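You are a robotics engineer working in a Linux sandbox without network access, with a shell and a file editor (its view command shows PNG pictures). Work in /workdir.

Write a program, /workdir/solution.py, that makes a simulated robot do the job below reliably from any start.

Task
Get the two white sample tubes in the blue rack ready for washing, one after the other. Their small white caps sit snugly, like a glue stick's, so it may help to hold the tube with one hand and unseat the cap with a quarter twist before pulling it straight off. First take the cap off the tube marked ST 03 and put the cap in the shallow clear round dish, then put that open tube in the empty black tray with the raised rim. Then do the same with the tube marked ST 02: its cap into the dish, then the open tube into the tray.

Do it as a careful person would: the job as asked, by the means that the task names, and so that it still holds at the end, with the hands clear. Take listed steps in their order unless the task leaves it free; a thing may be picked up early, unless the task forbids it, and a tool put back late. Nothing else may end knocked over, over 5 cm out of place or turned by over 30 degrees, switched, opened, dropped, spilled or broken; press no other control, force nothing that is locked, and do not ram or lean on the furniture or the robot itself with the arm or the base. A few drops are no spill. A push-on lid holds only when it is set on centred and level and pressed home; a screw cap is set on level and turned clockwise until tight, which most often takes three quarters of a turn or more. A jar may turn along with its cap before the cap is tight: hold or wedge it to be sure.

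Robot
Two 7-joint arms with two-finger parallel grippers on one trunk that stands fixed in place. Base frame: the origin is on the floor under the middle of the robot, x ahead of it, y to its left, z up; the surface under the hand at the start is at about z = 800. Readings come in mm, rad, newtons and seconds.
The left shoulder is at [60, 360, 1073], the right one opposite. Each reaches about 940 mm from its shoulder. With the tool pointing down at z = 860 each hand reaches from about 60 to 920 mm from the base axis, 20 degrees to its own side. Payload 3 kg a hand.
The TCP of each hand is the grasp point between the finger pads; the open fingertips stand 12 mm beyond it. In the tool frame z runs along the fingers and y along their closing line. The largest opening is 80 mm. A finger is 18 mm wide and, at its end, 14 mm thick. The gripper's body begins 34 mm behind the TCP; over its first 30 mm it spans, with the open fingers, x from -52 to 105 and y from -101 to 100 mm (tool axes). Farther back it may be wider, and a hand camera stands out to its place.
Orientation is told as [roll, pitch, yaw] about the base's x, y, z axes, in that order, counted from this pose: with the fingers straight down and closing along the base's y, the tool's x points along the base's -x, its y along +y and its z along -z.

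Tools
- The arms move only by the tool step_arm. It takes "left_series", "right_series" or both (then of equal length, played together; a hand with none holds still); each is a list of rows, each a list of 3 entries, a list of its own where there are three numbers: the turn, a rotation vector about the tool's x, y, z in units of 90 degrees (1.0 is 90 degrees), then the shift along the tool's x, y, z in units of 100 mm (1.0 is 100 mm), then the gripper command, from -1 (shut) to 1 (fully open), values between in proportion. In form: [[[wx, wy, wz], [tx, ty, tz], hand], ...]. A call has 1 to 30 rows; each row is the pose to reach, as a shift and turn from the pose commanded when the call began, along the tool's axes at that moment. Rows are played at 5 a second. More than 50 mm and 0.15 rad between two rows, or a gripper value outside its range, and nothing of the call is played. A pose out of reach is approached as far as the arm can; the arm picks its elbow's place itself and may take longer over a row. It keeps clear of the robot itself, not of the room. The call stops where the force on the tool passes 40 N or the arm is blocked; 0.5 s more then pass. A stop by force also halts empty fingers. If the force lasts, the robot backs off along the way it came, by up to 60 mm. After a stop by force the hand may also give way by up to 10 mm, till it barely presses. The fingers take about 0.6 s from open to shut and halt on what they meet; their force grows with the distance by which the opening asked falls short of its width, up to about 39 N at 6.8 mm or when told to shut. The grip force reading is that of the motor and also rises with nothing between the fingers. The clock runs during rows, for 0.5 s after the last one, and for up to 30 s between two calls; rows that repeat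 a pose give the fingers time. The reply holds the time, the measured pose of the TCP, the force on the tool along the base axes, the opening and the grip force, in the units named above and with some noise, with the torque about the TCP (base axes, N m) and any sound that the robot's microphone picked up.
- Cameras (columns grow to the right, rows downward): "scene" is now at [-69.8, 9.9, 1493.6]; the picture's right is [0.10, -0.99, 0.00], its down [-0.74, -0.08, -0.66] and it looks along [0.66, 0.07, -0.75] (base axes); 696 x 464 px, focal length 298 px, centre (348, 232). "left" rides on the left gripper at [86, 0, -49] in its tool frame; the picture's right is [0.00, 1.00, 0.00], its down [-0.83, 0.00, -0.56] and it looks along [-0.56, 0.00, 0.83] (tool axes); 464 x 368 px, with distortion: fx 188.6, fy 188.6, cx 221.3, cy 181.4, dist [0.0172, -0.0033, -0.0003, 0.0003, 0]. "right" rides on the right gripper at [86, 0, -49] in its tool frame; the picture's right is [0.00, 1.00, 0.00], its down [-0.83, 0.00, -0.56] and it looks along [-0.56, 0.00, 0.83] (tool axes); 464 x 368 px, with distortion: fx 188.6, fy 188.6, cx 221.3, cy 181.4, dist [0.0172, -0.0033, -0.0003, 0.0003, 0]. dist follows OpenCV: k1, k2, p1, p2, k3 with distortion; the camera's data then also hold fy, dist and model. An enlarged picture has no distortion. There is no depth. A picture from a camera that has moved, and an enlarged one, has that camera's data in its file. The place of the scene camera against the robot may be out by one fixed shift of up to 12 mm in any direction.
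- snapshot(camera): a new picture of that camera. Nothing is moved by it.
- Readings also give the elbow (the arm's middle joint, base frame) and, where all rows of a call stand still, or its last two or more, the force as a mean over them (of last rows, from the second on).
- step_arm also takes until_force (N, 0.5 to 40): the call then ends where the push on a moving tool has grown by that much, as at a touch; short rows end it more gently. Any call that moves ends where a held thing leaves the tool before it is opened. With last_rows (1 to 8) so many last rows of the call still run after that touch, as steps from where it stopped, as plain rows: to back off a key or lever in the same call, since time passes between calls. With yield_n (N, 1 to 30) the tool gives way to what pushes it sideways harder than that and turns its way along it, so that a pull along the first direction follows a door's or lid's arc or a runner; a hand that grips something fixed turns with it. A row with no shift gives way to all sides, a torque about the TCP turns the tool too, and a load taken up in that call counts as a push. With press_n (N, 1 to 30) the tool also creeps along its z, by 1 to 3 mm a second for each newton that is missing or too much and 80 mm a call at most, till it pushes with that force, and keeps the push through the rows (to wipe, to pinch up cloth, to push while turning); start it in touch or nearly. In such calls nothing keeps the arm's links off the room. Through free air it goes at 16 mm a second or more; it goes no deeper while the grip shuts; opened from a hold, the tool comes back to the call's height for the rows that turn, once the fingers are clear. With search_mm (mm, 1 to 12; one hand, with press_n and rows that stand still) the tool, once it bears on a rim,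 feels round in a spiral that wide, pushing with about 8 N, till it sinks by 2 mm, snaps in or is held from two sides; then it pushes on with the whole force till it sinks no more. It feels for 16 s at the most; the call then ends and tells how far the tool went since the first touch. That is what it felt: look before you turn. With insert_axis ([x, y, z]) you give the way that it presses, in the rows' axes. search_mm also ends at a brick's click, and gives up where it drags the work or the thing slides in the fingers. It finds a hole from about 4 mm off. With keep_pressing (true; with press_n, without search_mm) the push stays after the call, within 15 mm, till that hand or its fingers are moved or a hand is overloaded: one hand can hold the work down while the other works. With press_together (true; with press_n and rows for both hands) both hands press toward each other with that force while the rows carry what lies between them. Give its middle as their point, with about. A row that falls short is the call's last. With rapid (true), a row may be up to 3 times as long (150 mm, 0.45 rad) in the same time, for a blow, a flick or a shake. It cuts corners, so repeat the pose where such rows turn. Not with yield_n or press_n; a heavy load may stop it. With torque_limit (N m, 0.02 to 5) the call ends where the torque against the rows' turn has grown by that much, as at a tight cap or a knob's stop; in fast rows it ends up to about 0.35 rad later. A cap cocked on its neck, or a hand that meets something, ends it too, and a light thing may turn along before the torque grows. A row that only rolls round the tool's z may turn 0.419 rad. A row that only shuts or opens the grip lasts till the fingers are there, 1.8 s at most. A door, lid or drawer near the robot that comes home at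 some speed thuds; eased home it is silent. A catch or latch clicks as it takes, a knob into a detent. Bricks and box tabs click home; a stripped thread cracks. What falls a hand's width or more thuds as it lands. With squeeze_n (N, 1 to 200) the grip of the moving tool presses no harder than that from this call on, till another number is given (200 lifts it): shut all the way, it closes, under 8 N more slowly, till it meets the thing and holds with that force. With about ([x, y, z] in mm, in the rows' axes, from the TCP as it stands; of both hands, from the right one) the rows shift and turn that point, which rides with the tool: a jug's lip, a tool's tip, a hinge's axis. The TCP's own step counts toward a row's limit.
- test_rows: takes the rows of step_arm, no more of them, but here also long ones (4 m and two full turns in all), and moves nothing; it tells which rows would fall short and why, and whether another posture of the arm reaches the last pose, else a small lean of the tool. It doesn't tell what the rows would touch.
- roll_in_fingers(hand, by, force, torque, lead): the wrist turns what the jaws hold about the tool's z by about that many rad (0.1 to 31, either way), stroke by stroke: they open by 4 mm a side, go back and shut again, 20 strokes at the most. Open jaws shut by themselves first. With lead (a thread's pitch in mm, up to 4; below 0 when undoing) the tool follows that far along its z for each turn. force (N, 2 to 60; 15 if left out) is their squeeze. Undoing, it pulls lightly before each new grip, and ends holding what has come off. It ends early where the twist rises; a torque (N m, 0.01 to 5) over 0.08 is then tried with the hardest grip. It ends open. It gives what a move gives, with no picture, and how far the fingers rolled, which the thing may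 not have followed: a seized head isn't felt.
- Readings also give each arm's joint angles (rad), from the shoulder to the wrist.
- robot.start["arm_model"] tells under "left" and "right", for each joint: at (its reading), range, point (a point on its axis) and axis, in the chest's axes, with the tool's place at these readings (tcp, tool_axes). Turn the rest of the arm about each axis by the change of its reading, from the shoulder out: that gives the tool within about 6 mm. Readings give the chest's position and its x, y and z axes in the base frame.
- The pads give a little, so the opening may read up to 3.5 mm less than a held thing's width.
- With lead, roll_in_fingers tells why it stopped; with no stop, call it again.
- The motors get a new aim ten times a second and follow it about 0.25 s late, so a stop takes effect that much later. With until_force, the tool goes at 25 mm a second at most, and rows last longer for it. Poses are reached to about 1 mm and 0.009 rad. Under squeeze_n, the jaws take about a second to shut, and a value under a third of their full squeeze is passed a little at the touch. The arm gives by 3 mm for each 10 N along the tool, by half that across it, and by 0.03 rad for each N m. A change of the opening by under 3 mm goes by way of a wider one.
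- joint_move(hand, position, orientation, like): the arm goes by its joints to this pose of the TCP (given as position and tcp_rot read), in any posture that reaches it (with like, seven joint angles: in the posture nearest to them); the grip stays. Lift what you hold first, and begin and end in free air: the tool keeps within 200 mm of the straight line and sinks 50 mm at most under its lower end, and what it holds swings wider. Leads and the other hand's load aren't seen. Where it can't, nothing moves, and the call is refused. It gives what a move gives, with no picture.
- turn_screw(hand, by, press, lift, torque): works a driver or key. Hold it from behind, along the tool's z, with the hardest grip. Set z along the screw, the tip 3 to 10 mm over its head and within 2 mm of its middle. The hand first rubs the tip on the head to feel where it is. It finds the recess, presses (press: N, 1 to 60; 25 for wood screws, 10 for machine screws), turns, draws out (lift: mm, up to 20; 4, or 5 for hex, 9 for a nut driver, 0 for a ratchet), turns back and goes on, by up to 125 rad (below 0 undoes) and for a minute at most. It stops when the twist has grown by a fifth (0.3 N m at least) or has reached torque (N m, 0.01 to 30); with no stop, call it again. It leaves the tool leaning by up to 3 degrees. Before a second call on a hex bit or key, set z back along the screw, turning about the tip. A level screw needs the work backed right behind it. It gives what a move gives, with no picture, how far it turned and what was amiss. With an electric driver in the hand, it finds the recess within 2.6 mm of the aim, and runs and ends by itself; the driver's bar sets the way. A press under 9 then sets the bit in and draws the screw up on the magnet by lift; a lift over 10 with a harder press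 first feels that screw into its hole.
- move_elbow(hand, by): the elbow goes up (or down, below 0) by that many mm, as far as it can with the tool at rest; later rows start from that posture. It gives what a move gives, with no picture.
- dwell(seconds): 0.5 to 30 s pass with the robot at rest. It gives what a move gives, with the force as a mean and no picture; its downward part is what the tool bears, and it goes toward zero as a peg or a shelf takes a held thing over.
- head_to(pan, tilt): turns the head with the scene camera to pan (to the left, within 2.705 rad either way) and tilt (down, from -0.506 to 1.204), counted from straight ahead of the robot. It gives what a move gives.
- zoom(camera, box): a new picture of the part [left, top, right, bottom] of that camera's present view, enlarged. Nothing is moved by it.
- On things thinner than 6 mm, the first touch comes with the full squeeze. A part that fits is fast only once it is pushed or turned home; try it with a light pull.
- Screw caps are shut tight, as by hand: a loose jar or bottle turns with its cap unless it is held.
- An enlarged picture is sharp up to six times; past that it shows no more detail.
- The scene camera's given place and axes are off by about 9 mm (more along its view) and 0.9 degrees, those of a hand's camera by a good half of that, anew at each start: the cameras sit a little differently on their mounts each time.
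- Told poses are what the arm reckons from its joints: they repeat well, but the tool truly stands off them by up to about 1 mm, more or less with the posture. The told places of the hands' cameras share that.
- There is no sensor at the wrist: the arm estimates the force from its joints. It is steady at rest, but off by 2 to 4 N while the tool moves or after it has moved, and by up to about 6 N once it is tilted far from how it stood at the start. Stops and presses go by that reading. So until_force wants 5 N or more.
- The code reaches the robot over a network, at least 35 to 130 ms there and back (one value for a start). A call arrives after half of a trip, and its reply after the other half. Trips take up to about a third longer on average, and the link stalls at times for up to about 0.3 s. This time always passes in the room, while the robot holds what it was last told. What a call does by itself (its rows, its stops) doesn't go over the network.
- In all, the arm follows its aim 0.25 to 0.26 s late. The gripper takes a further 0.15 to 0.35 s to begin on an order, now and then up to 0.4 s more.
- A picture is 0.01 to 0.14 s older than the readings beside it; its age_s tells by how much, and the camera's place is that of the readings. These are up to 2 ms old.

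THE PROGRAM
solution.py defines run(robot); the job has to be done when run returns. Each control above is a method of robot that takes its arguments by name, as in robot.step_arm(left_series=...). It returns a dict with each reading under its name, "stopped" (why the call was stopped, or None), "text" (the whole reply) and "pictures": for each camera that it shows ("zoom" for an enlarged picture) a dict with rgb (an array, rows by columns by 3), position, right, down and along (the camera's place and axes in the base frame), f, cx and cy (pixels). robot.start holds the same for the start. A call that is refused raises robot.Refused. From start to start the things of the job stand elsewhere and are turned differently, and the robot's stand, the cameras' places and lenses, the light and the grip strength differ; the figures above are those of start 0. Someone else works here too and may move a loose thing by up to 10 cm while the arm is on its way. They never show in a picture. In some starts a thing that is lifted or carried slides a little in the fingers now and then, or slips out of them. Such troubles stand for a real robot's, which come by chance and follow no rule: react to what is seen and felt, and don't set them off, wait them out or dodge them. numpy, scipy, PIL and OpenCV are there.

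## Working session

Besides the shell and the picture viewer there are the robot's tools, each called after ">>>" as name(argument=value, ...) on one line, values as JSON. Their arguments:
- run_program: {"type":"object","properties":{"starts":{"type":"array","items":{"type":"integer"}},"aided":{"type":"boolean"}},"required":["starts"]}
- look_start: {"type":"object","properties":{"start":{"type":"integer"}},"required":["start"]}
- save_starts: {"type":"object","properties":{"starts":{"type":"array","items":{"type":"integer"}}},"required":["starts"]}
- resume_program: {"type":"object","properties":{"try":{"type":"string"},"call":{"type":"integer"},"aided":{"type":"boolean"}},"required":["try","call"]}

Start 0 reads:
t: 0.0
left_position: [509.1, 121.4, 1193.6]
left_tcp_rot: [0.0, 0.0, -0.002]
left_force: [0.0, 0.0, 0.0]
left_wrist_torque: [0.0, 0.0, 0.0]
left_grip_width: 80.1
left_finger_force: 0.1
left_joint angles: [0.391, -0.173, 0.089, 1.948, 0.016, 1.363, 0.475]
left_elbow: [82.0, 343.1, 1398.0]
right_position: [630.6, -279.1, 1182.1]
right_tcp_rot: [0.0, 0.0, 0.0]
right_force: [0.0, 0.0, 0.0]
right_wrist_torque: [0.0, 0.0, 0.0]
right_grip_width: 80.1
right_finger_force: 0.0
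right_joint angles: [0.098, 0.042, 0.045, 1.73, -0.002, 1.37, 0.143]
right_elbow: [155.0, -347.1, 1384.9]
chest position: [-0.0, 0.0, 1073.0]
chest axes: [[1.0, -0.0002, 0.0], [0.0002, 1.0, 0.0], [0.0, 0.0, 1.0]]
head pan, tilt: [0.105, 0.846]
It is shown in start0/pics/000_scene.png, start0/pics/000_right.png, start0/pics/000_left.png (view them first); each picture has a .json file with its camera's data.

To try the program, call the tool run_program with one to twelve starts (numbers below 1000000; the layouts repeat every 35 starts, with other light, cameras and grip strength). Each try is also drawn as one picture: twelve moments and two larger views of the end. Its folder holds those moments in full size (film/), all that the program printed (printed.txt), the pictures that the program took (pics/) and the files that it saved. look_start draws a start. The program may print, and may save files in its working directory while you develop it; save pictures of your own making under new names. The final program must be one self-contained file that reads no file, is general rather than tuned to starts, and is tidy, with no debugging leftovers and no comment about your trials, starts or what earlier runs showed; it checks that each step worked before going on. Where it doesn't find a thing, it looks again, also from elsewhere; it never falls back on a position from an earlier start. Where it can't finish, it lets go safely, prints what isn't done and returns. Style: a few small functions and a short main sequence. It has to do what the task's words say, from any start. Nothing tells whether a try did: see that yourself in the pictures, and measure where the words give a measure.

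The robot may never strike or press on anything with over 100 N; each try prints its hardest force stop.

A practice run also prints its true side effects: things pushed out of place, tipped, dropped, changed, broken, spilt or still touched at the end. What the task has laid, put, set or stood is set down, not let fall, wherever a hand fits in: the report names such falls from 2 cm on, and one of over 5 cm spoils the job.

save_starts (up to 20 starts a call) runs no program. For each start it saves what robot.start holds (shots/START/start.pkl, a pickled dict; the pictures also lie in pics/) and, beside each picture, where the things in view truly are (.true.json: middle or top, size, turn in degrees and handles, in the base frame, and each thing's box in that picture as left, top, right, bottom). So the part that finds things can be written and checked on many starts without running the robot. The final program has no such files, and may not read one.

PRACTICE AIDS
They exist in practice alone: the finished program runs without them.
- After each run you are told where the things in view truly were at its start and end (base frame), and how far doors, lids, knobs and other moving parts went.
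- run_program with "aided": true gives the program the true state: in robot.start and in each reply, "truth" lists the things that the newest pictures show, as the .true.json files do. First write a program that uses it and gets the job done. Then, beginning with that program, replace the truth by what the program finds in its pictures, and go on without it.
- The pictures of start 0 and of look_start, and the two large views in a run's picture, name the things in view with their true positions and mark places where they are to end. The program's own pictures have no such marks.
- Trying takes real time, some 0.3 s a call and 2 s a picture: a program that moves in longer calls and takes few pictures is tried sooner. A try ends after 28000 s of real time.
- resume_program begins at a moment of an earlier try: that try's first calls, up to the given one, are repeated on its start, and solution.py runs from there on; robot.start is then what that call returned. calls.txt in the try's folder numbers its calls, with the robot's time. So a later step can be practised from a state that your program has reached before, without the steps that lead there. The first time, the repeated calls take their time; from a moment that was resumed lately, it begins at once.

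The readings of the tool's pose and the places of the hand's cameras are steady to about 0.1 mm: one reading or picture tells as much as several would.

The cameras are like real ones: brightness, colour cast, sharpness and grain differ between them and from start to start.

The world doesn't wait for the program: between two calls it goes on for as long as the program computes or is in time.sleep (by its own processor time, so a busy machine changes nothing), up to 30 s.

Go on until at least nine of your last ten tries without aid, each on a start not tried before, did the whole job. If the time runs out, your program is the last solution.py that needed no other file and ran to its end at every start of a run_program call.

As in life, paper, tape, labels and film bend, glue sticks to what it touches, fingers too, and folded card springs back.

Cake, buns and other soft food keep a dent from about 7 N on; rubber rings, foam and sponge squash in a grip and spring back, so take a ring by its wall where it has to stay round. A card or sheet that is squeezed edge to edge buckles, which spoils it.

```bash
cd /workdir; ls -laR . | head -50; cat start0/pics/*.json; nproc; python3 -c "import cv2, scipy, numpy; print(cv2.__version__, scipy.__version__, numpy.__version__)"; pip list 2>/dev/null
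```

```text
.:
total 16
drwxr-xr-x  4 agent agent 4096 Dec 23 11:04 .
drwxr-xr-x 22 root  root  4096 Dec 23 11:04 ..
drwxr-xr-x  2 agent agent 4096 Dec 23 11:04 pics
drwxr-xr-x  3 agent agent 4096 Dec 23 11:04 start0

./pics:
total 8
drwxr-xr-x 2 agent agent 4096 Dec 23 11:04 .
drwxr-xr-x 4 agent agent 4096 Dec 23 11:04 ..

./start0:
total 12
drwxr-xr-x 3 agent agent 4096 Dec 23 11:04 .
drwxr-xr-x 4 agent agent 4096 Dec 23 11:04 ..
drwxr-xr-x 2 agent agent 4096 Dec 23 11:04 pics

./start0/pics:
total 1032
drwxr-xr-x 2 agent agent   4096 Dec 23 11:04 .
drwxr-xr-x 3 agent agent   4096 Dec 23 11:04 ..
-rw-r--r-- 1 agent agent    271 Jan  1  1970 000_left.json
-rw-r--r-- 1 agent agent 262857 Jan  1  1970 000_left.png
-rw-r--r-- 1 agent agent    268 Jan  1  1970 000_right.json
-rw-r--r-- 1 agent agent 286486 Jan  1  1970 000_right.png
-rw-r--r-- 1 agent agent    192 Jan  1  1970 000_scene.json
-rw-r--r-- 1 agent agent 482340 Jan  1  1970 000_scene.png
{"position": [423.2, 121.4, 1242.2], "right": [0.0016, 1.0, -0.0005], "down": [0.8258, -0.001, 0.564], "along": [0.564, -0.0013, -0.8258], "f": 188.6, "cx": 221.3, "cy": 181.4, "fy": 188.6, "dist": [0.0172, -0.0033, -0.0003, 0.0003, 0], "model": "radial", "age_s": 0.023}{"position": [545.3, -278.9, 1231.5], "right": [0.0003, 1.0, 0.0002], "down": [0.8264, -0.0004, 0.563], "along": [0.563, 0.0, -0.8264], "f": 188.6, "cx": 221.3, "cy": 181.4, "fy": 188.6, "dist": [0.0172, -0.0033, -0.0003, 0.0003, 0], "model": "radial", "age_s": 0.054}{"position": [-69.8, 9.9, 1493.6], "right": [0.1042, -0.9946, 0.0], "down": [-0.7448, -0.078, -0.6627], "along": [0.6591, 0.069, -0.7489], "f": 298.5, "cx": 348.0, "cy": 232.0, "age_s": 0.036}2
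4.12.0 1.16.1 2.3.5
```

View /workdir/start0/pics/000_scene.png

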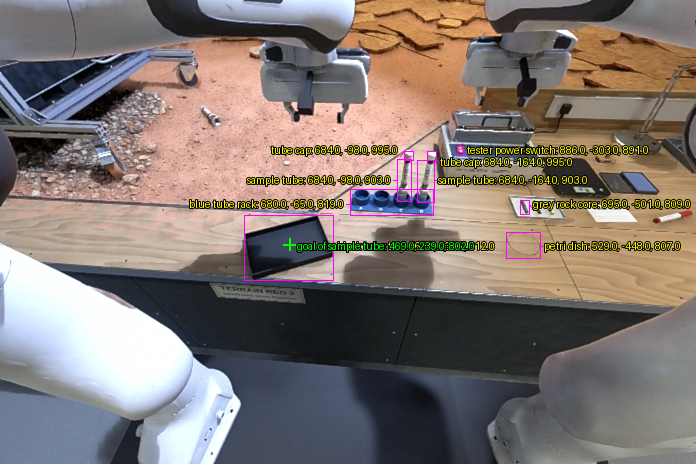

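View /workdir/start0/pics/000_right.png

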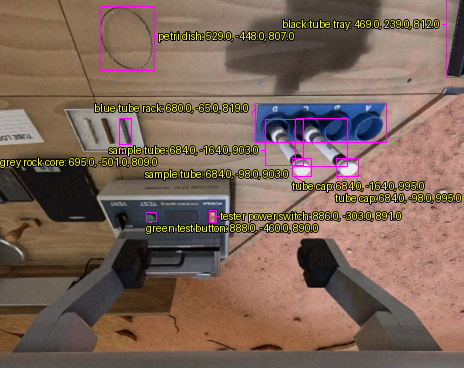

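View /workdir/start0/pics/000_left.png

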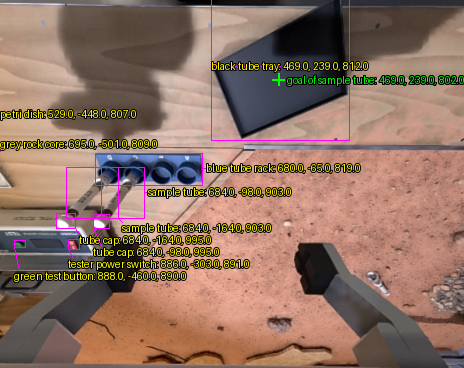

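>>> save_starts(starts=[0,1,2,3,4,5,6,7,8,9,10,11,12,13,14,15,16,17,18,19])

```text
shots/0: start.pkl, pics/000_scene.true.json, pics/000_right.true.json, pics/000_left.true.json
shots/1: start.pkl, pics/000_scene.true.json, pics/000_right.true.json, pics/000_left.true.json
shots/2: start.pkl, pics/000_scene.true.json, pics/000_right.true.json, pics/000_left.true.json
shots/3: start.pkl, pics/000_scene.true.json, pics/000_right.true.json, pics/000_left.true.json
shots/4: start.pkl, pics/000_scene.true.json, pics/000_right.true.json, pics/000_left.true.json
shots/5: start.pkl, pics/000_scene.true.json, pics/000_right.true.json, pics/000_left.true.json
shots/6: start.pkl, pics/000_scene.true.json, pics/000_right.true.json, pics/000_left.true.json
shots/7: start.pkl, pics/000_scene.true.json, pics/000_right.true.json, pics/000_left.true.json
shots/8: start.pkl, pics/000_scene.true.json, pics/000_right.true.json, pics/000_left.true.json
shots/9: start.pkl, pics/000_scene.true.json, pics/000_right.true.json, pics/000_left.true.json
shots/10: start.pkl, pics/000_scene.true.json, pics/000_right.true.json, pics/000_left.true.json
shots/11: start.pkl, pics/000_scene.true.json, pics/000_right.true.json, pics/000_left.true.json
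shots/12: start.pkl, pics/000_scene.true.json, pics/000_right.true.json, pics/000_left.true.json
shots/13: start.pkl, pics/000_scene.true.json, pics/000_right.true.json, pics/000_left.true.json
shots/14: start.pkl, pics/000_scene.true.json, pics/000_right.true.json, pics/000_left.true.json
shots/15: start.pkl, pics/000_scene.true.json, pics/000_right.true.json, pics/000_left.true.json
shots/16: start.pkl, pics/000_scene.true.json, pics/000_right.true.json, pics/000_left.true.json
shots/17: start.pkl, pics/000_scene.true.json, pics/000_right.true.json, pics/000_left.true.json
shots/18: start.pkl, pics/000_scene.true.json, pics/000_right.true.json, pics/000_left.true.json
shots/19: start.pkl, pics/000_scene.true.json, pics/000_right.true.json, pics/000_left.true.json
```

```bash
cd /workdir; ls -la shots/0 shots/0/pics; python3 -m json.tool shots/0/pics/000_scene.true.json | tr -d ' \n' | sed 's/},{/},\n{/g'; echo; python3 -c "
import pickle
d=pickle.load(open('shots/0/start.pkl','rb'))
for k,v in d.items():
    if k=='pictures':
        for c,p in v.items(): print(c,{a:(b if a!='rgb' else b.shape) for a,b in p.items()})
    else: print(k,':',v)
"
```

```text
shots/0:
total 1964
drwxr-xr-x  3 agent agent    4096 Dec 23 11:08 .
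drwxr-xr-x 22 agent agent    4096 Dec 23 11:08 ..
drwxr-xr-x  2 agent agent    4096 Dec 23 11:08 pics
-rw-r--r--  1 agent agent 1998259 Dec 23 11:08 start.pkl

shots/0/pics:
total 1024
drwxr-xr-x 2 agent agent   4096 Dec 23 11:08 .
drwxr-xr-x 3 agent agent   4096 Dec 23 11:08 ..
-rw-r--r-- 1 agent agent    271 Jan  1  1970 000_left.json
-rw-r--r-- 1 agent agent 247398 Jan  1  1970 000_left.png
-rw-r--r-- 1 agent agent   1875 Jan  1  1970 000_left.true.json
-rw-r--r-- 1 agent agent    268 Jan  1  1970 000_right.json
-rw-r--r-- 1 agent agent 281687 Jan  1  1970 000_right.png
-rw-r--r-- 1 agent agent   1883 Jan  1  1970 000_right.true.json
-rw-r--r-- 1 agent agent    192 Jan  1  1970 000_scene.json
-rw-r--r-- 1 agent agent 480176 Jan  1  1970 000_scene.png
-rw-r--r-- 1 agent agent   1858 Jan  1  1970 000_scene.true.json
{"time_s":0.0,"things":[{"name":"sampletube","centre":[684.0,-164.0,903.0],"size":[41.0,41.0,190.0],"yaw":-105.0,"tilt":0,"foot_top_z":[808.0,998.0],"box":[417,160,434,202]},
{"name":"petridish","centre":[529.0,-448.0,807.0],"size":[88.0,88.0,14.0],"yaw":149.0,"tilt":0,"foot_top_z":[800.0,814.0],"box":[506,232,540,258]},
{"name":"blacktubetray","top":[469.0,239.0,802.0],"size":[154.0,224.0],"yaw":25.0},
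{"name":"sampletube","centre":[684.0,-98.0,903.0],"size":[41.0,41.0,190.0],"yaw":-80.0,"tilt":0,"foot_top_z":[808.0,998.0],"box":[397,159,411,201]},
{"name":"tubecap","centre":[684.0,-164.0,995.0],"size":[22.0,22.0,17.0],"yaw":-105.0,"tilt":0,"foot_top_z":[986.0,1003.0],"box":[427,151,436,160]},
{"name":"tubecap","centre":[684.0,-98.0,995.0],"size":[22.0,22.0,17.0],"yaw":-80.0,"tilt":0,"foot_top_z":[986.0,1003.0],"box":[404,151,413,160]},
{"name":"testerpowerswitch","centre":[886.0,-303.0,891.0],"moves":"turns","axis":[0.0,1.0,0.0],"pivot":[887.0,-303.0,887.0],"now":-0.0,"shut_open":[0.0,18.0],"box":[457,146,463,154]},
{"name":"blacktubetray","centre":[469.0,239.0,812.0],"size":[160.0,230.0,25.0],"yaw":25.0,"tilt":0,"foot_top_z":[800.0,825.0],"box":[244,215,333,280]},
{"name":"greentestbutton","centre":[888.0,-460.0,890.0],"moves":"slides","axis":[0.0,0.0,-1.0],"now":-0.0,"shut_open":[0.0,4.0]},
{"name":"bluetuberack","centre":[680.0,-65.0,819.0],"size":[270.0,84.0,38.0],"yaw":-90.0,"tilt":0,"foot_top_z":[800.0,838.0],"box":[350,189,433,215]},
{"name":"greyrockcore","centre":[695.0,-501.0,809.0],"size":[11.0,11.0,58.0],"yaw":-90.0,"tilt":90,"foot_top_z":[803.0,815.0],"box":[520,200,529,214]}]}
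stopped : None
text : t: 0.0
left_position: [509.1, 121.4, 1193.6]
left_tcp_rot: [0.0, 0.0, -0.002]
left_force: [0.0, 0.0, 0.0]
left_wrist_torque: [0.0, 0.0, 0.0]
left_grip_width: 80.1
left_finger_force: 0.1
left_joint angles: [0.391, -0.173, 0.089, 1.948, 0.016, 1.363, 0.475]
left_elbow: [82.0, 343.1, 1398.0]
right_position: [630.6, -279.1, 1182.1]
right_tcp_rot: [0.0, 0.0, 0.0]
right_force: [0.0, 0.0, 0.0]
right_wrist_torque: [0.0, 0.0, 0.0]
right_grip_width: 80.1
right_finger_force: 0.0
right_joint angles: [0.098, 0.042, 0.045, 1.73, -0.002, 1.37, 0.143]
right_elbow: [155.0, -347.1, 1384.9]
chest position: [-0.0, 0.0, 1073.0]
chest axes: [[1.0, -0.0002, 0.0], [0.0002, 1.0, 0.0], [0.0, 0.0, 1.0]]
head pan, tilt: [0.105, 0.846]
t : 0.0
left_position : [509.1, 121.4, 1193.6]
left_tcp_rot : [0.0, 0.0, -0.002]
left_force : [0.0, 0.0, 0.0]
left_wrist_torque : [0.0, 0.0, 0.0]
left_grip_width : 80.1
left_finger_force : 0.1
left_joint angles : [0.391, -0.173, 0.089, 1.948, 0.016, 1.363, 0.475]
left_elbow : [82.0, 343.1, 1398.0]
right_position : [630.6, -279.1, 1182.1]
right_tcp_rot : [0.0, 0.0, 0.0]
right_force : [0.0, 0.0, 0.0]
right_wrist_torque : [0.0, 0.0, 0.0]
right_grip_width : 80.1
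right_finger_force : 0.0
right_joint angles : [0.098, 0.042, 0.045, 1.73, -0.002, 1.37, 0.143]
right_elbow : [155.0, -347.1, 1384.9]
chest position : [-0.0, 0.0, 1073.0]
chest axes : [[1.0, -0.0002, 0.0], [0.0002, 1.0, 0.0], [0.0, 0.0, 1.0]]
head pan, tilt : [0.105, 0.846]
scene {'position': array([ -69.8,    9.9, 1493.6]), 'right': array([ 0.1042, -0.9946,  0.    ]), 'down': array([-0.7448, -0.078 , -0.6627]), 'along': array([ 0.6591,  0.069 , -0.7489]), 'f': 298.5, 'cx': 348.0, 'cy': 232.0, 'age_s': 0.036, 'rgb': (464, 696, 3)}
right {'position': array([ 545.3, -278.9, 1231.5]), 'right': array([3.e-04, 1.e+00, 2.e-04]), 'down': array([ 8.264e-01, -4.000e-04,  5.630e-01]), 'along': array([ 0.563 ,  0.    , -0.8264]), 'f': 188.6, 'cx': 221.3, 'cy': 181.4, 'fy': 188.6, 'dist': array([ 0.0172, -0.0033, -0.0003,  0.0003,  0.    ]), 'model': 'radial', 'age_s': 0.054, 'rgb': (368, 464, 3)}
left {'position': array([ 423.2,  121.4, 1242.2]), 'right': array([ 1.6e-03,  1.0e+00, -5.0e-04]), 'down': array([ 0.8258, -0.001 ,  0.564 ]), 'along': array([ 0.564 , -0.0013, -0.8258]), 'f': 188.6, 'cx': 221.3, 'cy': 181.4, 'fy': 188.6, 'dist': array([ 0.0172, -0.0033, -0.0003,  0.0003,  0.    ]), 'model': 'radial', 'age_s': 0.023, 'rgb': (368, 464, 3)}
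arm_model : {'left': {'at': [0.39026, -0.17209, 0.08971, 1.94814, 0.01588, 1.3638, 0.47456], 'range': [[-2.86234, 2.86234], [-1.72788, 1.72788], [-2.86234, 2.86234], [0.10472, 3.03687], [-2.86234, 2.86234], [-0.57596, 3.12414], [-3.64774, 2.07694]], 'point': [[60.0, 360.0, 0.0], [60.0, 360.0, 0.0], [9.9, 380.6, 311.3], [82.0, 343.0, 325.4], [430.6, 162.0, 327.6], [430.6, 162.0, 327.6], [508.9, 121.6, 220.7]], 'axis': [[0.0, 0.0, -1.0], [0.3805, 0.9248, 0.0], [0.1584, -0.0652, -0.9852], [0.4606, 0.8875, 0.0153], [-0.8703, 0.4481, 0.2045], [0.4577, 0.8891, -0.0003], [-0.0008, 0.0007, 1.0]], 'slides': [False, False, False, False, False, False, False], 'tcp': [509.0, 121.6, 120.7], 'tool_axes': [[-1.0, 0.0009, -0.0008], [0.0009, 1.0, -0.0007], [0.0008, -0.0007, -1.0]]}, 'right': {'at': [0.09721, 0.04259, 0.04485, 1.7298, -0.00192, 1.36939, 0.14242], 'range': [[-2.86234, 2.86234], [-1.72788, 1.72788], [-2.86234, 2.86234], [0.10472, 3.03687], [-2.86234, 2.86234], [-0.57596, 3.12414], [-3.64774, 2.07694]], 'point': [[60.0, -360.0, 0.0], [60.0, -360.0, 0.0], [73.4, -358.7, 315.7], [155.0, -347.0, 312.2], [543.8, -291.5, 316.1], [543.8, -291.5, 316.1], [630.9, -279.0, 209.1]], 'axis': [[0.0, 0.0, 1.0], [-0.0971, 0.9953, 0.0], [0.0424, 0.0041, 0.9991], [-0.1415, 0.9899, 0.0019], [0.9698, 0.139, -0.2003], [-0.1419, 0.9899, 0.0], [-0.0003, -0.0001, -1.0]], 'slides': [False, False, False, False, False, False, False], 'tcp': [630.8, -279.0, 109.1], 'tool_axes': [[-1.0, 0.0001, 0.0003], [0.0001, 1.0, -0.0001], [-0.0003, -0.0001, -1.0]]}}
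```

>>> save_starts(starts=[20,21,22,23,24])

```text
shots/20: start.pkl, pics/000_scene.true.json, pics/000_right.true.json, pics/000_left.true.json
shots/21: start.pkl, pics/000_scene.true.json, pics/000_right.true.json, pics/000_left.true.json
shots/22: start.pkl, pics/000_scene.true.json, pics/000_right.true.json, pics/000_left.true.json
shots/23: start.pkl, pics/000_scene.true.json, pics/000_right.true.json, pics/000_left.true.json
shots/24: start.pkl, pics/000_scene.true.json, pics/000_right.true.json, pics/000_left.true.json
```

```bash
cd /workdir; cat > summ.py <<'E'
import json,pickle,glob,sys
for s in range(35):
    try: d=pickle.load(open(f'shots/{s}/start.pkl','rb'))
    except: continue
    th={}
    for c in ['scene','left','right']:
        for t in json.load(open(f'shots/{s}/pics/000_{c}.true.json'))['things']:
            if 'centre' in t: th[(t['name'],tuple(t['centre']))]=t
    print('---',s,'L',d['left_position'],d['left_tcp_rot'],'R',d['right_position'],d['right_tcp_rot'],d['head pan, tilt'],d['chest position'])
    for k in sorted(th):
        t=th[k]
        if 'size' in t: print('   ',t['name'],t['centre'],t.get('size'),t.get('yaw'),t.get('tilt'),t.get('foot_top_z'))
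E
python3 summ.py
```

```text
--- 0 L [509.1, 121.4, 1193.6] [0.0, 0.0, -0.002] R [630.6, -279.1, 1182.1] [0.0, 0.0, 0.0] [0.105, 0.846] [-0.0, 0.0, 1073.0]
    black tube tray [469.0, 239.0, 812.0] [160.0, 230.0, 25.0] 25.0 0 [800.0, 825.0]
    blue tube rack [680.0, -65.0, 819.0] [270.0, 84.0, 38.0] -90.0 0 [800.0, 838.0]
    grey rock core [695.0, -501.0, 809.0] [11.0, 11.0, 58.0] -90.0 90 [803.0, 815.0]
    petri dish [529.0, -448.0, 807.0] [88.0, 88.0, 14.0] 149.0 0 [800.0, 814.0]
    sample tube [684.0, -164.0, 903.0] [41.0, 41.0, 190.0] -105.0 0 [808.0, 998.0]
    sample tube [684.0, -98.0, 903.0] [41.0, 41.0, 190.0] -80.0 0 [808.0, 998.0]
    tube cap [684.0, -164.0, 995.0] [22.0, 22.0, 17.0] -105.0 0 [986.0, 1003.0]
    tube cap [684.0, -98.0, 995.0] [22.0, 22.0, 17.0] -80.0 0 [986.0, 1003.0]
--- 1 L [485.5, 229.6, 1230.1] [-0.004, 0.0, 0.0] R [526.9, -196.1, 1231.2] [0.0, 0.0, 0.0] [0.18, 0.815] [0.1, 0.1, 1073.0]
    black tube tray [509.0, 359.0, 812.0] [160.0, 230.0, 25.0] -111.0 0 [800.0, 825.0]
    petri dish [629.0, -284.0, 807.0] [88.0, 88.0, 14.0] 113.0 0 [800.0, 814.0]
    sample tube [734.0, -164.0, 903.0] [41.0, 41.0, 190.0] -105.0 0 [808.0, 998.0]
    sample tube [734.0, -98.0, 903.0] [41.0, 41.0, 190.0] -80.0 0 [808.0, 998.0]
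    tube cap [734.0, -164.0, 995.0] [22.0, 22.0, 17.0] -105.0 0 [986.0, 1003.0]
    tube cap [734.0, -98.0, 995.0] [22.0, 22.0, 17.0] -80.0 0 [986.0, 1003.0]
--- 2 L [566.2, 162.5, 1176.0] [0.0, 0.002, 0.0] R [489.1, -282.9, 1193.9] [0.0, 0.0, 0.0] [-0.038, 0.726] [-0.0, -0.1, 1073.0]
    black tube tray [530.0, 60.0, 812.0] [160.0, 230.0, 25.0] 153.0 0 [800.0, 825.0]
    petri dish [498.0, -226.0, 807.0] [88.0, 88.0, 14.0] 131.0 0 [800.0, 814.0]
    sample tube [734.0, -164.0, 903.0] [41.0, 41.0, 190.0] -105.0 0 [808.0, 998.0]
    sample tube [734.0, -98.0, 903.0] [41.0, 41.0, 190.0] -80.0 0 [808.0, 998.0]
    tube cap [734.0, -164.0, 995.0] [22.0, 22.0, 17.0] -105.0 0 [986.0, 1003.0]
    tube cap [734.0, -98.0, 995.0] [22.0, 22.0, 17.0] -80.0 0 [986.0, 1003.0]
--- 3 L [615.2, 289.5, 1197.3] [0.0, 0.0, 0.0] R [569.3, -204.7, 1155.9] [0.0, 0.002, 0.0] [-0.016, 0.953] [0.0, 0.0, 1072.9]
    black tube tray [439.0, 408.0, 812.0] [160.0, 230.0, 25.0] 161.0 0 [800.0, 825.0]
    blue tube rack [630.0, -65.0, 819.0] [270.0, 84.0, 38.0] -90.0 0 [800.0, 838.0]
    crust crumb [605.0, 259.0, 804.0] [13.0, 9.0, 7.0] -71.0 0 [800.0, 807.0]
    crust crumb [619.0, 287.0, 804.0] [13.0, 11.0, 8.0] -37.0 0 [800.0, 808.0]
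    crust crumb [657.0, 415.0, 804.0] [15.0, 10.0, 8.0] -38.0 0 [800.0, 808.0]
    crust crumb [684.0, 298.0, 804.0] [13.0, 12.0, 8.0] 28.0 0 [800.0, 808.0]
    flat pebble [829.0, 339.0, 808.0] [29.0, 23.0, 16.0] -107.0 0 [800.0, 816.0]
    petri dish [445.0, -443.0, 807.0] [88.0, 88.0, 14.0] 46.0 0 [800.0, 814.0]
    sample tube [634.0, -164.0, 903.0] [41.0, 41.0, 190.0] -105.0 0 [808.0, 998.0]
    sample tube [634.0, -98.0, 903.0] [41.0, 41.0, 190.0] -80.0 0 [808.0, 998.0]
    tube cap [634.0, -164.0, 995.0] [22.0, 22.0, 17.0] -105.0 0 [986.0, 1003.0]
    tube cap [634.0, -98.0, 995.0] [22.0, 22.0, 17.0] -80.0 0 [986.0, 1003.0]
--- 4 L [533.9, 223.3, 1144.1] [0.0, -0.002, 0.0] R [567.8, -303.9, 1170.7] [-0.002, -0.002, 0.0] [-0.108, 0.892] [-0.0, -0.1, 1073.0]
    black tube tray [391.0, 301.0, 812.0] [160.0, 230.0, 25.0] 7.0 0 [800.0, 825.0]
    blue tube rack [630.0, -65.0, 819.0] [270.0, 84.0, 38.0] -90.0 0 [800.0, 838.0]
    brown rock core [645.0, -541.0, 809.0] [11.0, 11.0, 58.0] -90.0 90 [803.0, 815.0]
    crust crumb [657.0, 415.0, 804.0] [15.0, 10.0, 8.0] -38.0 0 [800.0, 808.0]
    crust crumb [684.0, 298.0, 804.0] [13.0, 12.0, 8.0] 28.0 0 [800.0, 808.0]
    grey rock core [645.0, -501.0, 809.0] [11.0, 11.0, 58.0] -90.0 90 [803.0, 815.0]
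    petri dish [363.0, -413.0, 807.0] [88.0, 88.0, 14.0] -26.0 0 [800.0, 814.0]
    sample tube [634.0, -164.0, 903.0] [41.0, 41.0, 190.0] -105.0 0 [808.0, 998.0]
    sample tube [634.0, -98.0, 903.0] [41.0, 41.0, 190.0] -80.0 0 [808.0, 998.0]
    tube cap [634.0, -164.0, 995.0] [22.0, 22.0, 17.0] -105.0 0 [986.0, 1003.0]
    tube cap [634.0, -98.0, 995.0] [22.0, 22.0, 17.0] -80.0 0 [986.0, 1003.0]
    white core tray [645.0, -540.0, 806.0] [150.0, 100.0, 12.0] -90.0 0 [800.0, 812.0]
--- 5 L [556.0, 54.2, 1191.8] [0.0, 0.0, 0.0] R [452.2, -324.7, 1220.9] [0.002, 0.001, 0.0] [-0.429, 0.923] [0.0, 0.1, 1072.7]
    black tube tray [498.0, -14.0, 812.0] [160.0, 230.0, 25.0] 9.0 0 [800.0, 825.0]
    blue tube rack [680.0, -115.0, 819.0] [270.0, 84.0, 38.0] -90.0 0 [800.0, 838.0]
    petri dish [693.0, -343.0, 807.0] [88.0, 88.0, 14.0] -116.0 0 [800.0, 814.0]
    sample tube [684.0, -214.0, 903.0] [41.0, 41.0, 190.0] -105.0 0 [808.0, 998.0]
    sample tube [684.0, -148.0, 903.0] [41.0, 41.0, 190.0] -80.0 0 [808.0, 998.0]
    tube cap [684.0, -214.0, 995.0] [22.0, 22.0, 17.0] -105.0 0 [986.0, 1003.0]
    tube cap [684.0, -148.0, 995.0] [22.0, 22.0, 17.0] -80.0 0 [986.0, 1003.0]
--- 6 L [568.7, 187.7, 1137.9] [0.0, 0.0, 0.002] R [534.4, -358.8, 1129.9] [0.0, 0.0, 0.0] [-0.234, 0.834] [0.1, -0.1, 1072.8]
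    black tube tray [528.0, 46.0, 812.0] [160.0, 230.0, 25.0] -178.0 0 [800.0, 825.0]
    blue tube rack [680.0, -65.0, 819.0] [270.0, 84.0, 38.0] -90.0 0 [800.0, 838.0]
    brown rock core [695.0, -541.0, 809.0] [11.0, 11.0, 58.0] -90.0 90 [803.0, 815.0]
    cream rock core [695.0, -581.0, 809.0] [11.0, 11.0, 58.0] -90.0 90 [803.0, 815.0]
    crust crumb [734.0, 298.0, 804.0] [13.0, 12.0, 8.0] 28.0 0 [800.0, 808.0]
    grey rock core [695.0, -501.0, 809.0] [11.0, 11.0, 58.0] -90.0 90 [803.0, 815.0]
    petri dish [698.0, -279.0, 807.0] [88.0, 88.0, 14.0] 154.0 0 [800.0, 814.0]
    sample tube [684.0, -164.0, 903.0] [41.0, 41.0, 190.0] -105.0 0 [808.0, 998.0]
    sample tube [684.0, -98.0, 903.0] [41.0, 41.0, 190.0] -80.0 0 [808.0, 998.0]
    tube cap [684.0, -164.0, 995.0] [22.0, 22.0, 17.0] -105.0 0 [986.0, 1003.0]
    tube cap [684.0, -98.0, 995.0] [22.0, 22.0, 17.0] -80.0 0 [986.0, 1003.0]
    white core tray [695.0, -540.0, 806.0] [150.0, 100.0, 12.0] -90.0 0 [800.0, 812.0]
--- 7 L [499.5, 148.3, 1213.3] [0.0, 0.0, 0.0] R [497.6, -274.2, 1226.0] [0.0, 0.0, 0.0] [0.216, 0.913] [-0.0, -0.1, 1073.0]
    black tube tray [485.0, 113.0, 812.0] [160.0, 230.0, 25.0] 0.0 0 [800.0, 825.0]
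    petri dish [458.0, -186.0, 807.0] [88.0, 88.0, 14.0] 21.0 0 [800.0, 814.0]
    sample tube [684.0, -164.0, 903.0] [41.0, 41.0, 190.0] -105.0 0 [808.0, 998.0]
    sample tube [684.0, -98.0, 903.0] [41.0, 41.0, 190.0] -80.0 0 [808.0, 998.0]
    tube cap [684.0, -164.0, 995.0] [22.0, 22.0, 17.0] -105.0 0 [986.0, 1003.0]
    tube cap [684.0, -98.0, 995.0] [22.0, 22.0, 17.0] -80.0 0 [986.0, 1003.0]
--- 8 L [572.5, 217.1, 1131.4] [0.0, -0.002, 0.0] R [567.5, -303.8, 1201.7] [0.002, -0.002, 0.0] [0.353, 0.84] [-0.0, 0.1, 1072.9]
    black tube tray [480.0, 293.0, 812.0] [160.0, 230.0, 25.0] -153.0 0 [800.0, 825.0]
    blue tube rack [680.0, -65.0, 819.0] [270.0, 84.0, 38.0] -90.0 0 [800.0, 838.0]
    crust crumb [669.0, 287.0, 804.0] [13.0, 11.0, 8.0] -37.0 0 [800.0, 808.0]
    crust crumb [734.0, 298.0, 804.0] [13.0, 12.0, 8.0] 28.0 0 [800.0, 808.0]
    petri dish [508.0, -202.0, 807.0] [88.0, 88.0, 14.0] 52.0 0 [800.0, 814.0]
    sample tube [684.0, -164.0, 903.0] [41.0, 41.0, 190.0] -105.0 0 [808.0, 998.0]
    sample tube [684.0, -98.0, 903.0] [41.0, 41.0, 190.0] -80.0 0 [808.0, 998.0]
    tube cap [684.0, -164.0, 995.0] [22.0, 22.0, 17.0] -105.0 0 [986.0, 1003.0]
    tube cap [684.0, -98.0, 995.0] [22.0, 22.0, 17.0] -80.0 0 [986.0, 1003.0]
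--- 9 L [609.4, 205.6, 1231.2] [0.0, 0.0, 0.0] R [505.6, -254.9, 1134.0] [0.002, 0.003, 0.0] [-0.162, 0.724] [0.1, -0.0, 1073.2]
    blue tube rack [630.0, -65.0, 819.0] [270.0, 84.0, 38.0] -90.0 0 [800.0, 838.0]
    crust crumb [684.0, 298.0, 804.0] [13.0, 12.0, 8.0] 28.0 0 [800.0, 808.0]
    grey rock core [645.0, -501.0, 809.0] [11.0, 11.0, 58.0] -90.0 90 [803.0, 815.0]
    petri dish [599.0, -325.0, 807.0] [88.0, 88.0, 14.0] 36.0 0 [800.0, 814.0]
    sample tube [634.0, -164.0, 903.0] [41.0, 41.0, 190.0] -105.0 0 [808.0, 998.0]
    sample tube [634.0, -98.0, 903.0] [41.0, 41.0, 190.0] -80.0 0 [808.0, 998.0]
    tube cap [634.0, -164.0, 995.0] [22.0, 22.0, 17.0] -105.0 0 [986.0, 1003.0]
    tube cap [634.0, -98.0, 995.0] [22.0, 22.0, 17.0] -80.0 0 [986.0, 1003.0]
--- 10 L [610.4, 219.4, 1197.7] [0.0, 0.0, 0.0] R [446.1, -282.0, 1216.4] [0.0, 0.002, 0.0] [-0.089, 0.864] [-0.0, 0.1, 1072.8]
    petri dish [532.0, -330.0, 807.0] [88.0, 88.0, 14.0] -17.0 0 [800.0, 814.0]
    sample tube [684.0, -164.0, 903.0] [41.0, 41.0, 190.0] -105.0 0 [808.0, 998.0]
    sample tube [684.0, -98.0, 903.0] [41.0, 41.0, 190.0] -80.0 0 [808.0, 998.0]
    tube cap [684.0, -164.0, 995.0] [22.0, 22.0, 17.0] -105.0 0 [986.0, 1003.0]
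    tube cap [684.0, -98.0, 995.0] [22.0, 22.0, 17.0] -80.0 0 [986.0, 1003.0]
--- 11 L [485.8, 183.5, 1158.9] [0.0, -0.002, 0.0] R [512.1, -310.6, 1178.9] [-0.002, 0.0, 0.0] [0.063, 0.977] [-0.1, 0.1, 1073.1]
    black tube tray [430.0, 315.0, 812.0] [160.0, 230.0, 25.0] 88.0 0 [800.0, 825.0]
    crust crumb [684.0, 298.0, 804.0] [13.0, 12.0, 8.0] 28.0 0 [800.0, 808.0]
    grey rock core [645.0, -501.0, 809.0] [11.0, 11.0, 58.0] -90.0 90 [803.0, 815.0]
    petri dish [383.0, -350.0, 807.0] [88.0, 88.0, 14.0] 143.0 0 [800.0, 814.0]
    sample tube [634.0, -164.0, 903.0] [41.0, 41.0, 190.0] -105.0 0 [808.0, 998.0]
    sample tube [634.0, -98.0, 903.0] [41.0, 41.0, 190.0] -80.0 0 [808.0, 998.0]
    tube cap [634.0, -164.0, 995.0] [22.0, 22.0, 17.0] -105.0 0 [986.0, 1003.0]
    tube cap [634.0, -98.0, 995.0] [22.0, 22.0, 17.0] -80.0 0 [986.0, 1003.0]
--- 12 L [568.7, 138.2, 1205.5] [-0.003, 0.0, 0.0] R [516.7, -348.8, 1181.9] [0.0, 0.0, 0.002] [-0.127, 0.857] [-0.2, -0.1, 1072.9]
    black tube tray [418.0, 238.0, 812.0] [160.0, 230.0, 25.0] 97.0 0 [800.0, 825.0]
    blue tube rack [630.0, -65.0, 819.0] [270.0, 84.0, 38.0] -90.0 0 [800.0, 838.0]
    brown rock core [645.0, -541.0, 809.0] [11.0, 11.0, 58.0] -90.0 90 [803.0, 815.0]
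    grey rock core [645.0, -501.0, 809.0] [11.0, 11.0, 58.0] -90.0 90 [803.0, 815.0]
    petri dish [507.0, -497.0, 807.0] [88.0, 88.0, 14.0] -37.0 0 [800.0, 814.0]
    sample tube [634.0, -164.0, 903.0] [41.0, 41.0, 190.0] -105.0 0 [808.0, 998.0]
    sample tube [634.0, -98.0, 903.0] [41.0, 41.0, 190.0] -80.0 0 [808.0, 998.0]
    tube cap [634.0, -164.0, 995.0] [22.0, 22.0, 17.0] -105.0 0 [986.0, 1003.0]
    tube cap [634.0, -98.0, 995.0] [22.0, 22.0, 17.0] -80.0 0 [986.0, 1003.0]
    white core tray [645.0, -540.0, 806.0] [150.0, 100.0, 12.0] -90.0 0 [800.0, 812.0]
--- 13 L [613.5, 228.4, 1229.4] [0.0, 0.0, -0.002] R [525.4, -194.0, 1190.4] [0.0, 0.0, 0.0] [-0.059, 0.909] [0.1, -0.1, 1073.0]
    black tube tray [472.0, 215.0, 812.0] [160.0, 230.0, 25.0] 53.0 0 [800.0, 825.0]
    blue tube rack [680.0, -15.0, 819.0] [270.0, 84.0, 38.0] -90.0 0 [800.0, 838.0]
    crust crumb [669.0, 337.0, 804.0] [13.0, 11.0, 8.0] -37.0 0 [800.0, 808.0]
    petri dish [512.0, -37.0, 807.0] [88.0, 88.0, 14.0] -63.0 0 [800.0, 814.0]
    sample tube [684.0, -114.0, 903.0] [41.0, 41.0, 190.0] -105.0 0 [808.0, 998.0]
    sample tube [684.0, -48.0, 903.0] [41.0, 41.0, 190.0] -80.0 0 [808.0, 998.0]
    tube cap [684.0, -114.0, 995.0] [22.0, 22.0, 17.0] -105.0 0 [986.0, 1003.0]
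    tube cap [684.0, -48.0, 995.0] [22.0, 22.0, 17.0] -80.0 0 [986.0, 1003.0]
--- 14 L [644.3, 266.8, 1160.6] [0.0, 0.0, 0.0] R [609.2, -284.6, 1226.1] [0.0, 0.0, 0.0] [0.154, 0.798] [0.1, 0.0, 1072.9]
    black tube tray [423.0, 411.0, 812.0] [160.0, 230.0, 25.0] 99.0 0 [800.0, 825.0]
    crust crumb [605.0, 309.0, 804.0] [13.0, 9.0, 7.0] -71.0 0 [800.0, 807.0]
    crust crumb [619.0, 337.0, 804.0] [13.0, 11.0, 8.0] -37.0 0 [800.0, 808.0]
    crust crumb [654.0, 421.0, 804.0] [13.0, 11.0, 7.0] 0.0 0 [800.0, 807.0]
    crust crumb [657.0, 465.0, 804.0] [15.0, 10.0, 8.0] -38.0 0 [800.0, 808.0]
    crust crumb [684.0, 348.0, 804.0] [13.0, 12.0, 8.0] 28.0 0 [800.0, 808.0]
    flat pebble [829.0, 389.0, 808.0] [29.0, 23.0, 16.0] -107.0 0 [800.0, 816.0]
    petri dish [696.0, -238.0, 807.0] [88.0, 88.0, 14.0] -161.0 0 [800.0, 814.0]
    sample tube [634.0, -114.0, 903.0] [41.0, 41.0, 190.0] -105.0 0 [808.0, 998.0]
    sample tube [634.0, -48.0, 903.0] [41.0, 41.0, 190.0] -80.0 0 [808.0, 998.0]
    tube cap [634.0, -114.0, 995.0] [22.0, 22.0, 17.0] -105.0 0 [986.0, 1003.0]
    tube cap [634.0, -48.0, 995.0] [22.0, 22.0, 17.0] -80.0 0 [986.0, 1003.0]
--- 15 L [550.8, 134.3, 1219.1] [0.0, 0.0, 0.0] R [476.1, -212.3, 1201.3] [0.0, 0.0, -0.002] [-0.017, 0.852] [-0.1, -0.0, 1073.2]
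    black tube tray [510.0, 249.0, 812.0] [160.0, 230.0, 25.0] 40.0 0 [800.0, 825.0]
    petri dish [583.0, -291.0, 807.0] [88.0, 88.0, 14.0] 21.0 0 [800.0, 814.0]
    sample tube [734.0, -164.0, 903.0] [41.0, 41.0, 190.0] -105.0 0 [808.0, 998.0]
    sample tube [734.0, -98.0, 903.0] [41.0, 41.0, 190.0] -80.0 0 [808.0, 998.0]
    tube cap [734.0, -164.0, 995.0] [22.0, 22.0, 17.0] -105.0 0 [986.0, 1003.0]
    tube cap [734.0, -98.0, 995.0] [22.0, 22.0, 17.0] -80.0 0 [986.0, 1003.0]
--- 16 L [552.9, 176.0, 1165.8] [0.002, 0.002, -0.002] R [537.2, -349.9, 1216.2] [0.0, 0.0, 0.0] [0.145, 0.696] [0.1, 0.1, 1072.9]
    black tube tray [459.0, 148.0, 812.0] [160.0, 230.0, 25.0] 79.0 0 [800.0, 825.0]
    blue tube rack [680.0, -65.0, 819.0] [270.0, 84.0, 38.0] -90.0 0 [800.0, 838.0]
    crust crumb [734.0, 298.0, 804.0] [13.0, 12.0, 8.0] 28.0 0 [800.0, 808.0]
    petri dish [729.0, -335.0, 807.0] [88.0, 88.0, 14.0] -176.0 0 [800.0, 814.0]
    sample tube [684.0, -164.0, 903.0] [41.0, 41.0, 190.0] -105.0 0 [808.0, 998.0]
    sample tube [684.0, -98.0, 903.0] [41.0, 41.0, 190.0] -80.0 0 [808.0, 998.0]
    tube cap [684.0, -164.0, 995.0] [22.0, 22.0, 17.0] -105.0 0 [986.0, 1003.0]
    tube cap [684.0, -98.0, 995.0] [22.0, 22.0, 17.0] -80.0 0 [986.0, 1003.0]
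--- 17 L [584.1, 250.3, 1163.3] [0.0, 0.0, 0.002] R [529.6, -199.7, 1234.4] [0.0, 0.0, 0.0] [0.279, 0.707] [0.0, 0.2, 1072.9]
    black tube tray [410.0, 315.0, 812.0] [160.0, 230.0, 25.0] -68.0 0 [800.0, 825.0]
    blue tube rack [630.0, -15.0, 819.0] [270.0, 84.0, 38.0] -90.0 0 [800.0, 838.0]
    crust crumb [619.0, 337.0, 804.0] [13.0, 11.0, 8.0] -37.0 0 [800.0, 808.0]
    crust crumb [654.0, 421.0, 804.0] [13.0, 11.0, 7.0] 0.0 0 [800.0, 807.0]
    crust crumb [657.0, 465.0, 804.0] [15.0, 10.0, 8.0] -38.0 0 [800.0, 808.0]
    crust crumb [684.0, 348.0, 804.0] [13.0, 12.0, 8.0] 28.0 0 [800.0, 808.0]
    petri dish [474.0, 26.0, 807.0] [88.0, 88.0, 14.0] -136.0 0 [800.0, 814.0]
    sample tube [634.0, -114.0, 903.0] [41.0, 41.0, 190.0] -105.0 0 [808.0, 998.0]
    sample tube [634.0, -48.0, 903.0] [41.0, 41.0, 190.0] -80.0 0 [808.0, 998.0]
    tube cap [634.0, -114.0, 995.0] [22.0, 22.0, 17.0] -105.0 0 [986.0, 1003.0]
    tube cap [634.0, -48.0, 995.0] [22.0, 22.0, 17.0] -80.0 0 [986.0, 1003.0]
--- 18 L [579.0, 317.3, 1202.5] [0.0, 0.0, 0.0] R [493.1, -241.3, 1191.2] [0.0, 0.0, 0.002] [0.082, 0.852] [-0.1, -0.0, 1072.9]
    black tube tray [508.0, 372.0, 812.0] [160.0, 230.0, 25.0] -102.0 0 [800.0, 825.0]
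    petri dish [471.0, -368.0, 807.0] [88.0, 88.0, 14.0] 12.0 0 [800.0, 814.0]
    sample tube [734.0, -114.0, 903.0] [41.0, 41.0, 190.0] -105.0 0 [808.0, 998.0]
    sample tube [734.0, -48.0, 903.0] [41.0, 41.0, 190.0] -80.0 0 [808.0, 998.0]
    tube cap [734.0, -114.0, 995.0] [22.0, 22.0, 17.0] -105.0 0 [986.0, 1003.0]
    tube cap [734.0, -48.0, 995.0] [22.0, 22.0, 17.0] -80.0 0 [986.0, 1003.0]
--- 19 L [332.9, 49.3, 1136.0] [-0.002, 0.0, 0.002] R [499.3, -278.9, 1169.6] [0.0, -0.002, 0.0] [-0.271, 0.792] [0.2, -0.1, 1072.8]
    black tube tray [536.0, 74.0, 812.0] [160.0, 230.0, 25.0] 11.0 0 [800.0, 825.0]
    petri dish [578.0, -338.0, 807.0] [88.0, 88.0, 14.0] 16.0 0 [800.0, 814.0]
    sample tube [734.0, -214.0, 903.0] [41.0, 41.0, 190.0] -105.0 0 [808.0, 998.0]
    sample tube [734.0, -148.0, 903.0] [41.0, 41.0, 190.0] -80.0 0 [808.0, 998.0]
    tube cap [734.0, -214.0, 995.0] [22.0, 22.0, 17.0] -105.0 0 [986.0, 1003.0]
    tube cap [734.0, -148.0, 995.0] [22.0, 22.0, 17.0] -80.0 0 [986.0, 1003.0]
--- 20 L [665.0, 183.1, 1172.6] [0.0, 0.0, 0.0] R [485.0, -299.4, 1235.2] [0.0, 0.002, 0.0] [-0.164, 0.939] [-0.1, 0.1, 1073.0]
    black tube tray [477.0, 319.0, 812.0] [160.0, 230.0, 25.0] -5.0 0 [800.0, 825.0]
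    blue tube rack [680.0, -65.0, 819.0] [270.0, 84.0, 38.0] -90.0 0 [800.0, 838.0]
    crust crumb [655.0, 259.0, 804.0] [13.0, 9.0, 7.0] -71.0 0 [800.0, 807.0]
    crust crumb [669.0, 287.0, 804.0] [13.0, 11.0, 8.0] -37.0 0 [800.0, 808.0]
    crust crumb [704.0, 371.0, 804.0] [13.0, 11.0, 7.0] 0.0 0 [800.0, 807.0]
    crust crumb [707.0, 415.0, 804.0] [15.0, 10.0, 8.0] -38.0 0 [800.0, 808.0]
    crust crumb [734.0, 298.0, 804.0] [13.0, 12.0, 8.0] 28.0 0 [800.0, 808.0]
    petri dish [416.0, -423.0, 807.0] [88.0, 88.0, 14.0] 41.0 0 [800.0, 814.0]
    sample tube [684.0, -164.0, 903.0] [41.0, 41.0, 190.0] -105.0 0 [808.0, 998.0]
    sample tube [684.0, -98.0, 903.0] [41.0, 41.0, 190.0] -80.0 0 [808.0, 998.0]
    tube cap [684.0, -164.0, 995.0] [22.0, 22.0, 17.0] -105.0 0 [986.0, 1003.0]
    tube cap [684.0, -98.0, 995.0] [22.0, 22.0, 17.0] -80.0 0 [986.0, 1003.0]
--- 21 L [471.9, 111.2, 1224.7] [0.0, 0.0, 0.0] R [489.5, -362.5, 1211.4] [0.0, -0.002, 0.002] [-0.325, 0.911] [0.1, -0.1, 1072.8]
    black tube tray [451.0, 35.0, 812.0] [160.0, 230.0, 25.0] 21.0 0 [800.0, 825.0]
    petri dish [434.0, -248.0, 807.0] [88.0, 88.0, 14.0] -24.0 0 [800.0, 814.0]
    sample tube [684.0, -164.0, 903.0] [41.0, 41.0, 190.0] -105.0 0 [808.0, 998.0]
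    sample tube [684.0, -98.0, 903.0] [41.0, 41.0, 190.0] -80.0 0 [808.0, 998.0]
    tube cap [684.0, -164.0, 995.0] [22.0, 22.0, 17.0] -105.0 0 [986.0, 1003.0]
    tube cap [684.0, -98.0, 995.0] [22.0, 22.0, 17.0] -80.0 0 [986.0, 1003.0]
--- 22 L [468.1, 219.0, 1133.2] [-0.002, 0.0, 0.004] R [644.6, -225.2, 1140.7] [0.0, 0.0, 0.0] [-0.012, 0.719] [-0.0, 0.1, 1073.1]
    black tube tray [523.0, 241.0, 812.0] [160.0, 230.0, 25.0] 13.0 0 [800.0, 825.0]
    blue tube rack [730.0, -15.0, 819.0] [270.0, 84.0, 38.0] -90.0 0 [800.0, 838.0]
    brown rock core [745.0, -491.0, 809.0] [11.0, 11.0, 58.0] -90.0 90 [803.0, 815.0]
    grey rock core [745.0, -451.0, 809.0] [11.0, 11.0, 58.0] -90.0 90 [803.0, 815.0]
    petri dish [599.0, -318.0, 807.0] [88.0, 88.0, 14.0] -19.0 0 [800.0, 814.0]
    sample tube [734.0, -114.0, 903.0] [41.0, 41.0, 190.0] -105.0 0 [808.0, 998.0]
    sample tube [734.0, -48.0, 903.0] [41.0, 41.0, 190.0] -80.0 0 [808.0, 998.0]
    tube cap [734.0, -114.0, 995.0] [22.0, 22.0, 17.0] -105.0 0 [986.0, 1003.0]
    tube cap [734.0, -48.0, 995.0] [22.0, 22.0, 17.0] -80.0 0 [986.0, 1003.0]
    white core tray [745.0, -490.0, 806.0] [150.0, 100.0, 12.0] -90.0 0 [800.0, 812.0]
--- 23 L [470.7, 118.3, 1222.6] [0.0, 0.0, 0.002] R [536.3, -343.7, 1178.1] [0.0, 0.0, 0.0] [-0.119, 0.723] [-0.0, 0.1, 1073.1]
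    black tube tray [522.0, 254.0, 812.0] [160.0, 230.0, 25.0] -133.0 0 [800.0, 825.0]
    petri dish [478.0, -237.0, 807.0] [88.0, 88.0, 14.0] -120.0 0 [800.0, 814.0]
    sample tube [734.0, -164.0, 903.0] [41.0, 41.0, 190.0] -105.0 0 [808.0, 998.0]
    sample tube [734.0, -98.0, 903.0] [41.0, 41.0, 190.0] -80.0 0 [808.0, 998.0]
    tube cap [734.0, -164.0, 995.0] [22.0, 22.0, 17.0] -105.0 0 [986.0, 1003.0]
    tube cap [734.0, -98.0, 995.0] [22.0, 22.0, 17.0] -80.0 0 [986.0, 1003.0]
--- 24 L [470.5, 118.1, 1206.6] [0.0, 0.0, -0.002] R [515.9, -302.7, 1184.8] [0.0, 0.0, 0.0] [-0.134, 0.728] [0.1, -0.1, 1072.9]
    black tube tray [424.0, 190.0, 812.0] [160.0, 230.0, 25.0] -150.0 0 [800.0, 825.0]
    grey rock core [645.0, -501.0, 809.0] [11.0, 11.0, 58.0] -90.0 90 [803.0, 815.0]
    petri dish [385.0, -401.0, 807.0] [88.0, 88.0, 14.0] 131.0 0 [800.0, 814.0]
    sample tube [634.0, -164.0, 903.0] [41.0, 41.0, 190.0] -105.0 0 [808.0, 998.0]
    sample tube [634.0, -98.0, 903.0] [41.0, 41.0, 190.0] -80.0 0 [808.0, 998.0]
    tube cap [634.0, -164.0, 995.0] [22.0, 22.0, 17.0] -105.0 0 [986.0, 1003.0]
    tube cap [634.0, -98.0, 995.0] [22.0, 22.0, 17.0] -80.0 0 [986.0, 1003.0]
```

```bash
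cd /workdir; cat > mont.py <<'E'
import sys,cv2,numpy as np
def mont(files,out,cols=2,scale=1.0):
    ims=[cv2.imread(f) if isinstance(f,str) else f for f in files]
    ims=[cv2.resize(i,None,fx=scale,fy=scale,interpolation=cv2.INTER_AREA if scale<1 else cv2.INTER_CUBIC) for i in ims]
    h=max(i.shape[0] for i in ims);w=max(i.shape[1] for i in ims)
    rows=(len(ims)+cols-1)//cols
    M=np.zeros((rows*h,cols*w,3),np.uint8)
    for k,i in enumerate(ims):
        M[k//cols*h:k//cols*h+i.shape[0],k%cols*w:k%cols*w+i.shape[1]]=i
    cv2.imwrite(out,M)
if __name__=='__main__':
    mont(sys.argv[4:],sys.argv[1],int(sys.argv[2]),float(sys.argv[3]))
E
mkdir -p v; python3 mont.py v/a.png 2 1 shots/{1,2,3,5,6,9}/pics/000_scene.png;  python3 mont.py v/b.png 2 1 shots/{10,13,14,16,17,19}/pics/000_scene.png
```

```text
(no output)
```

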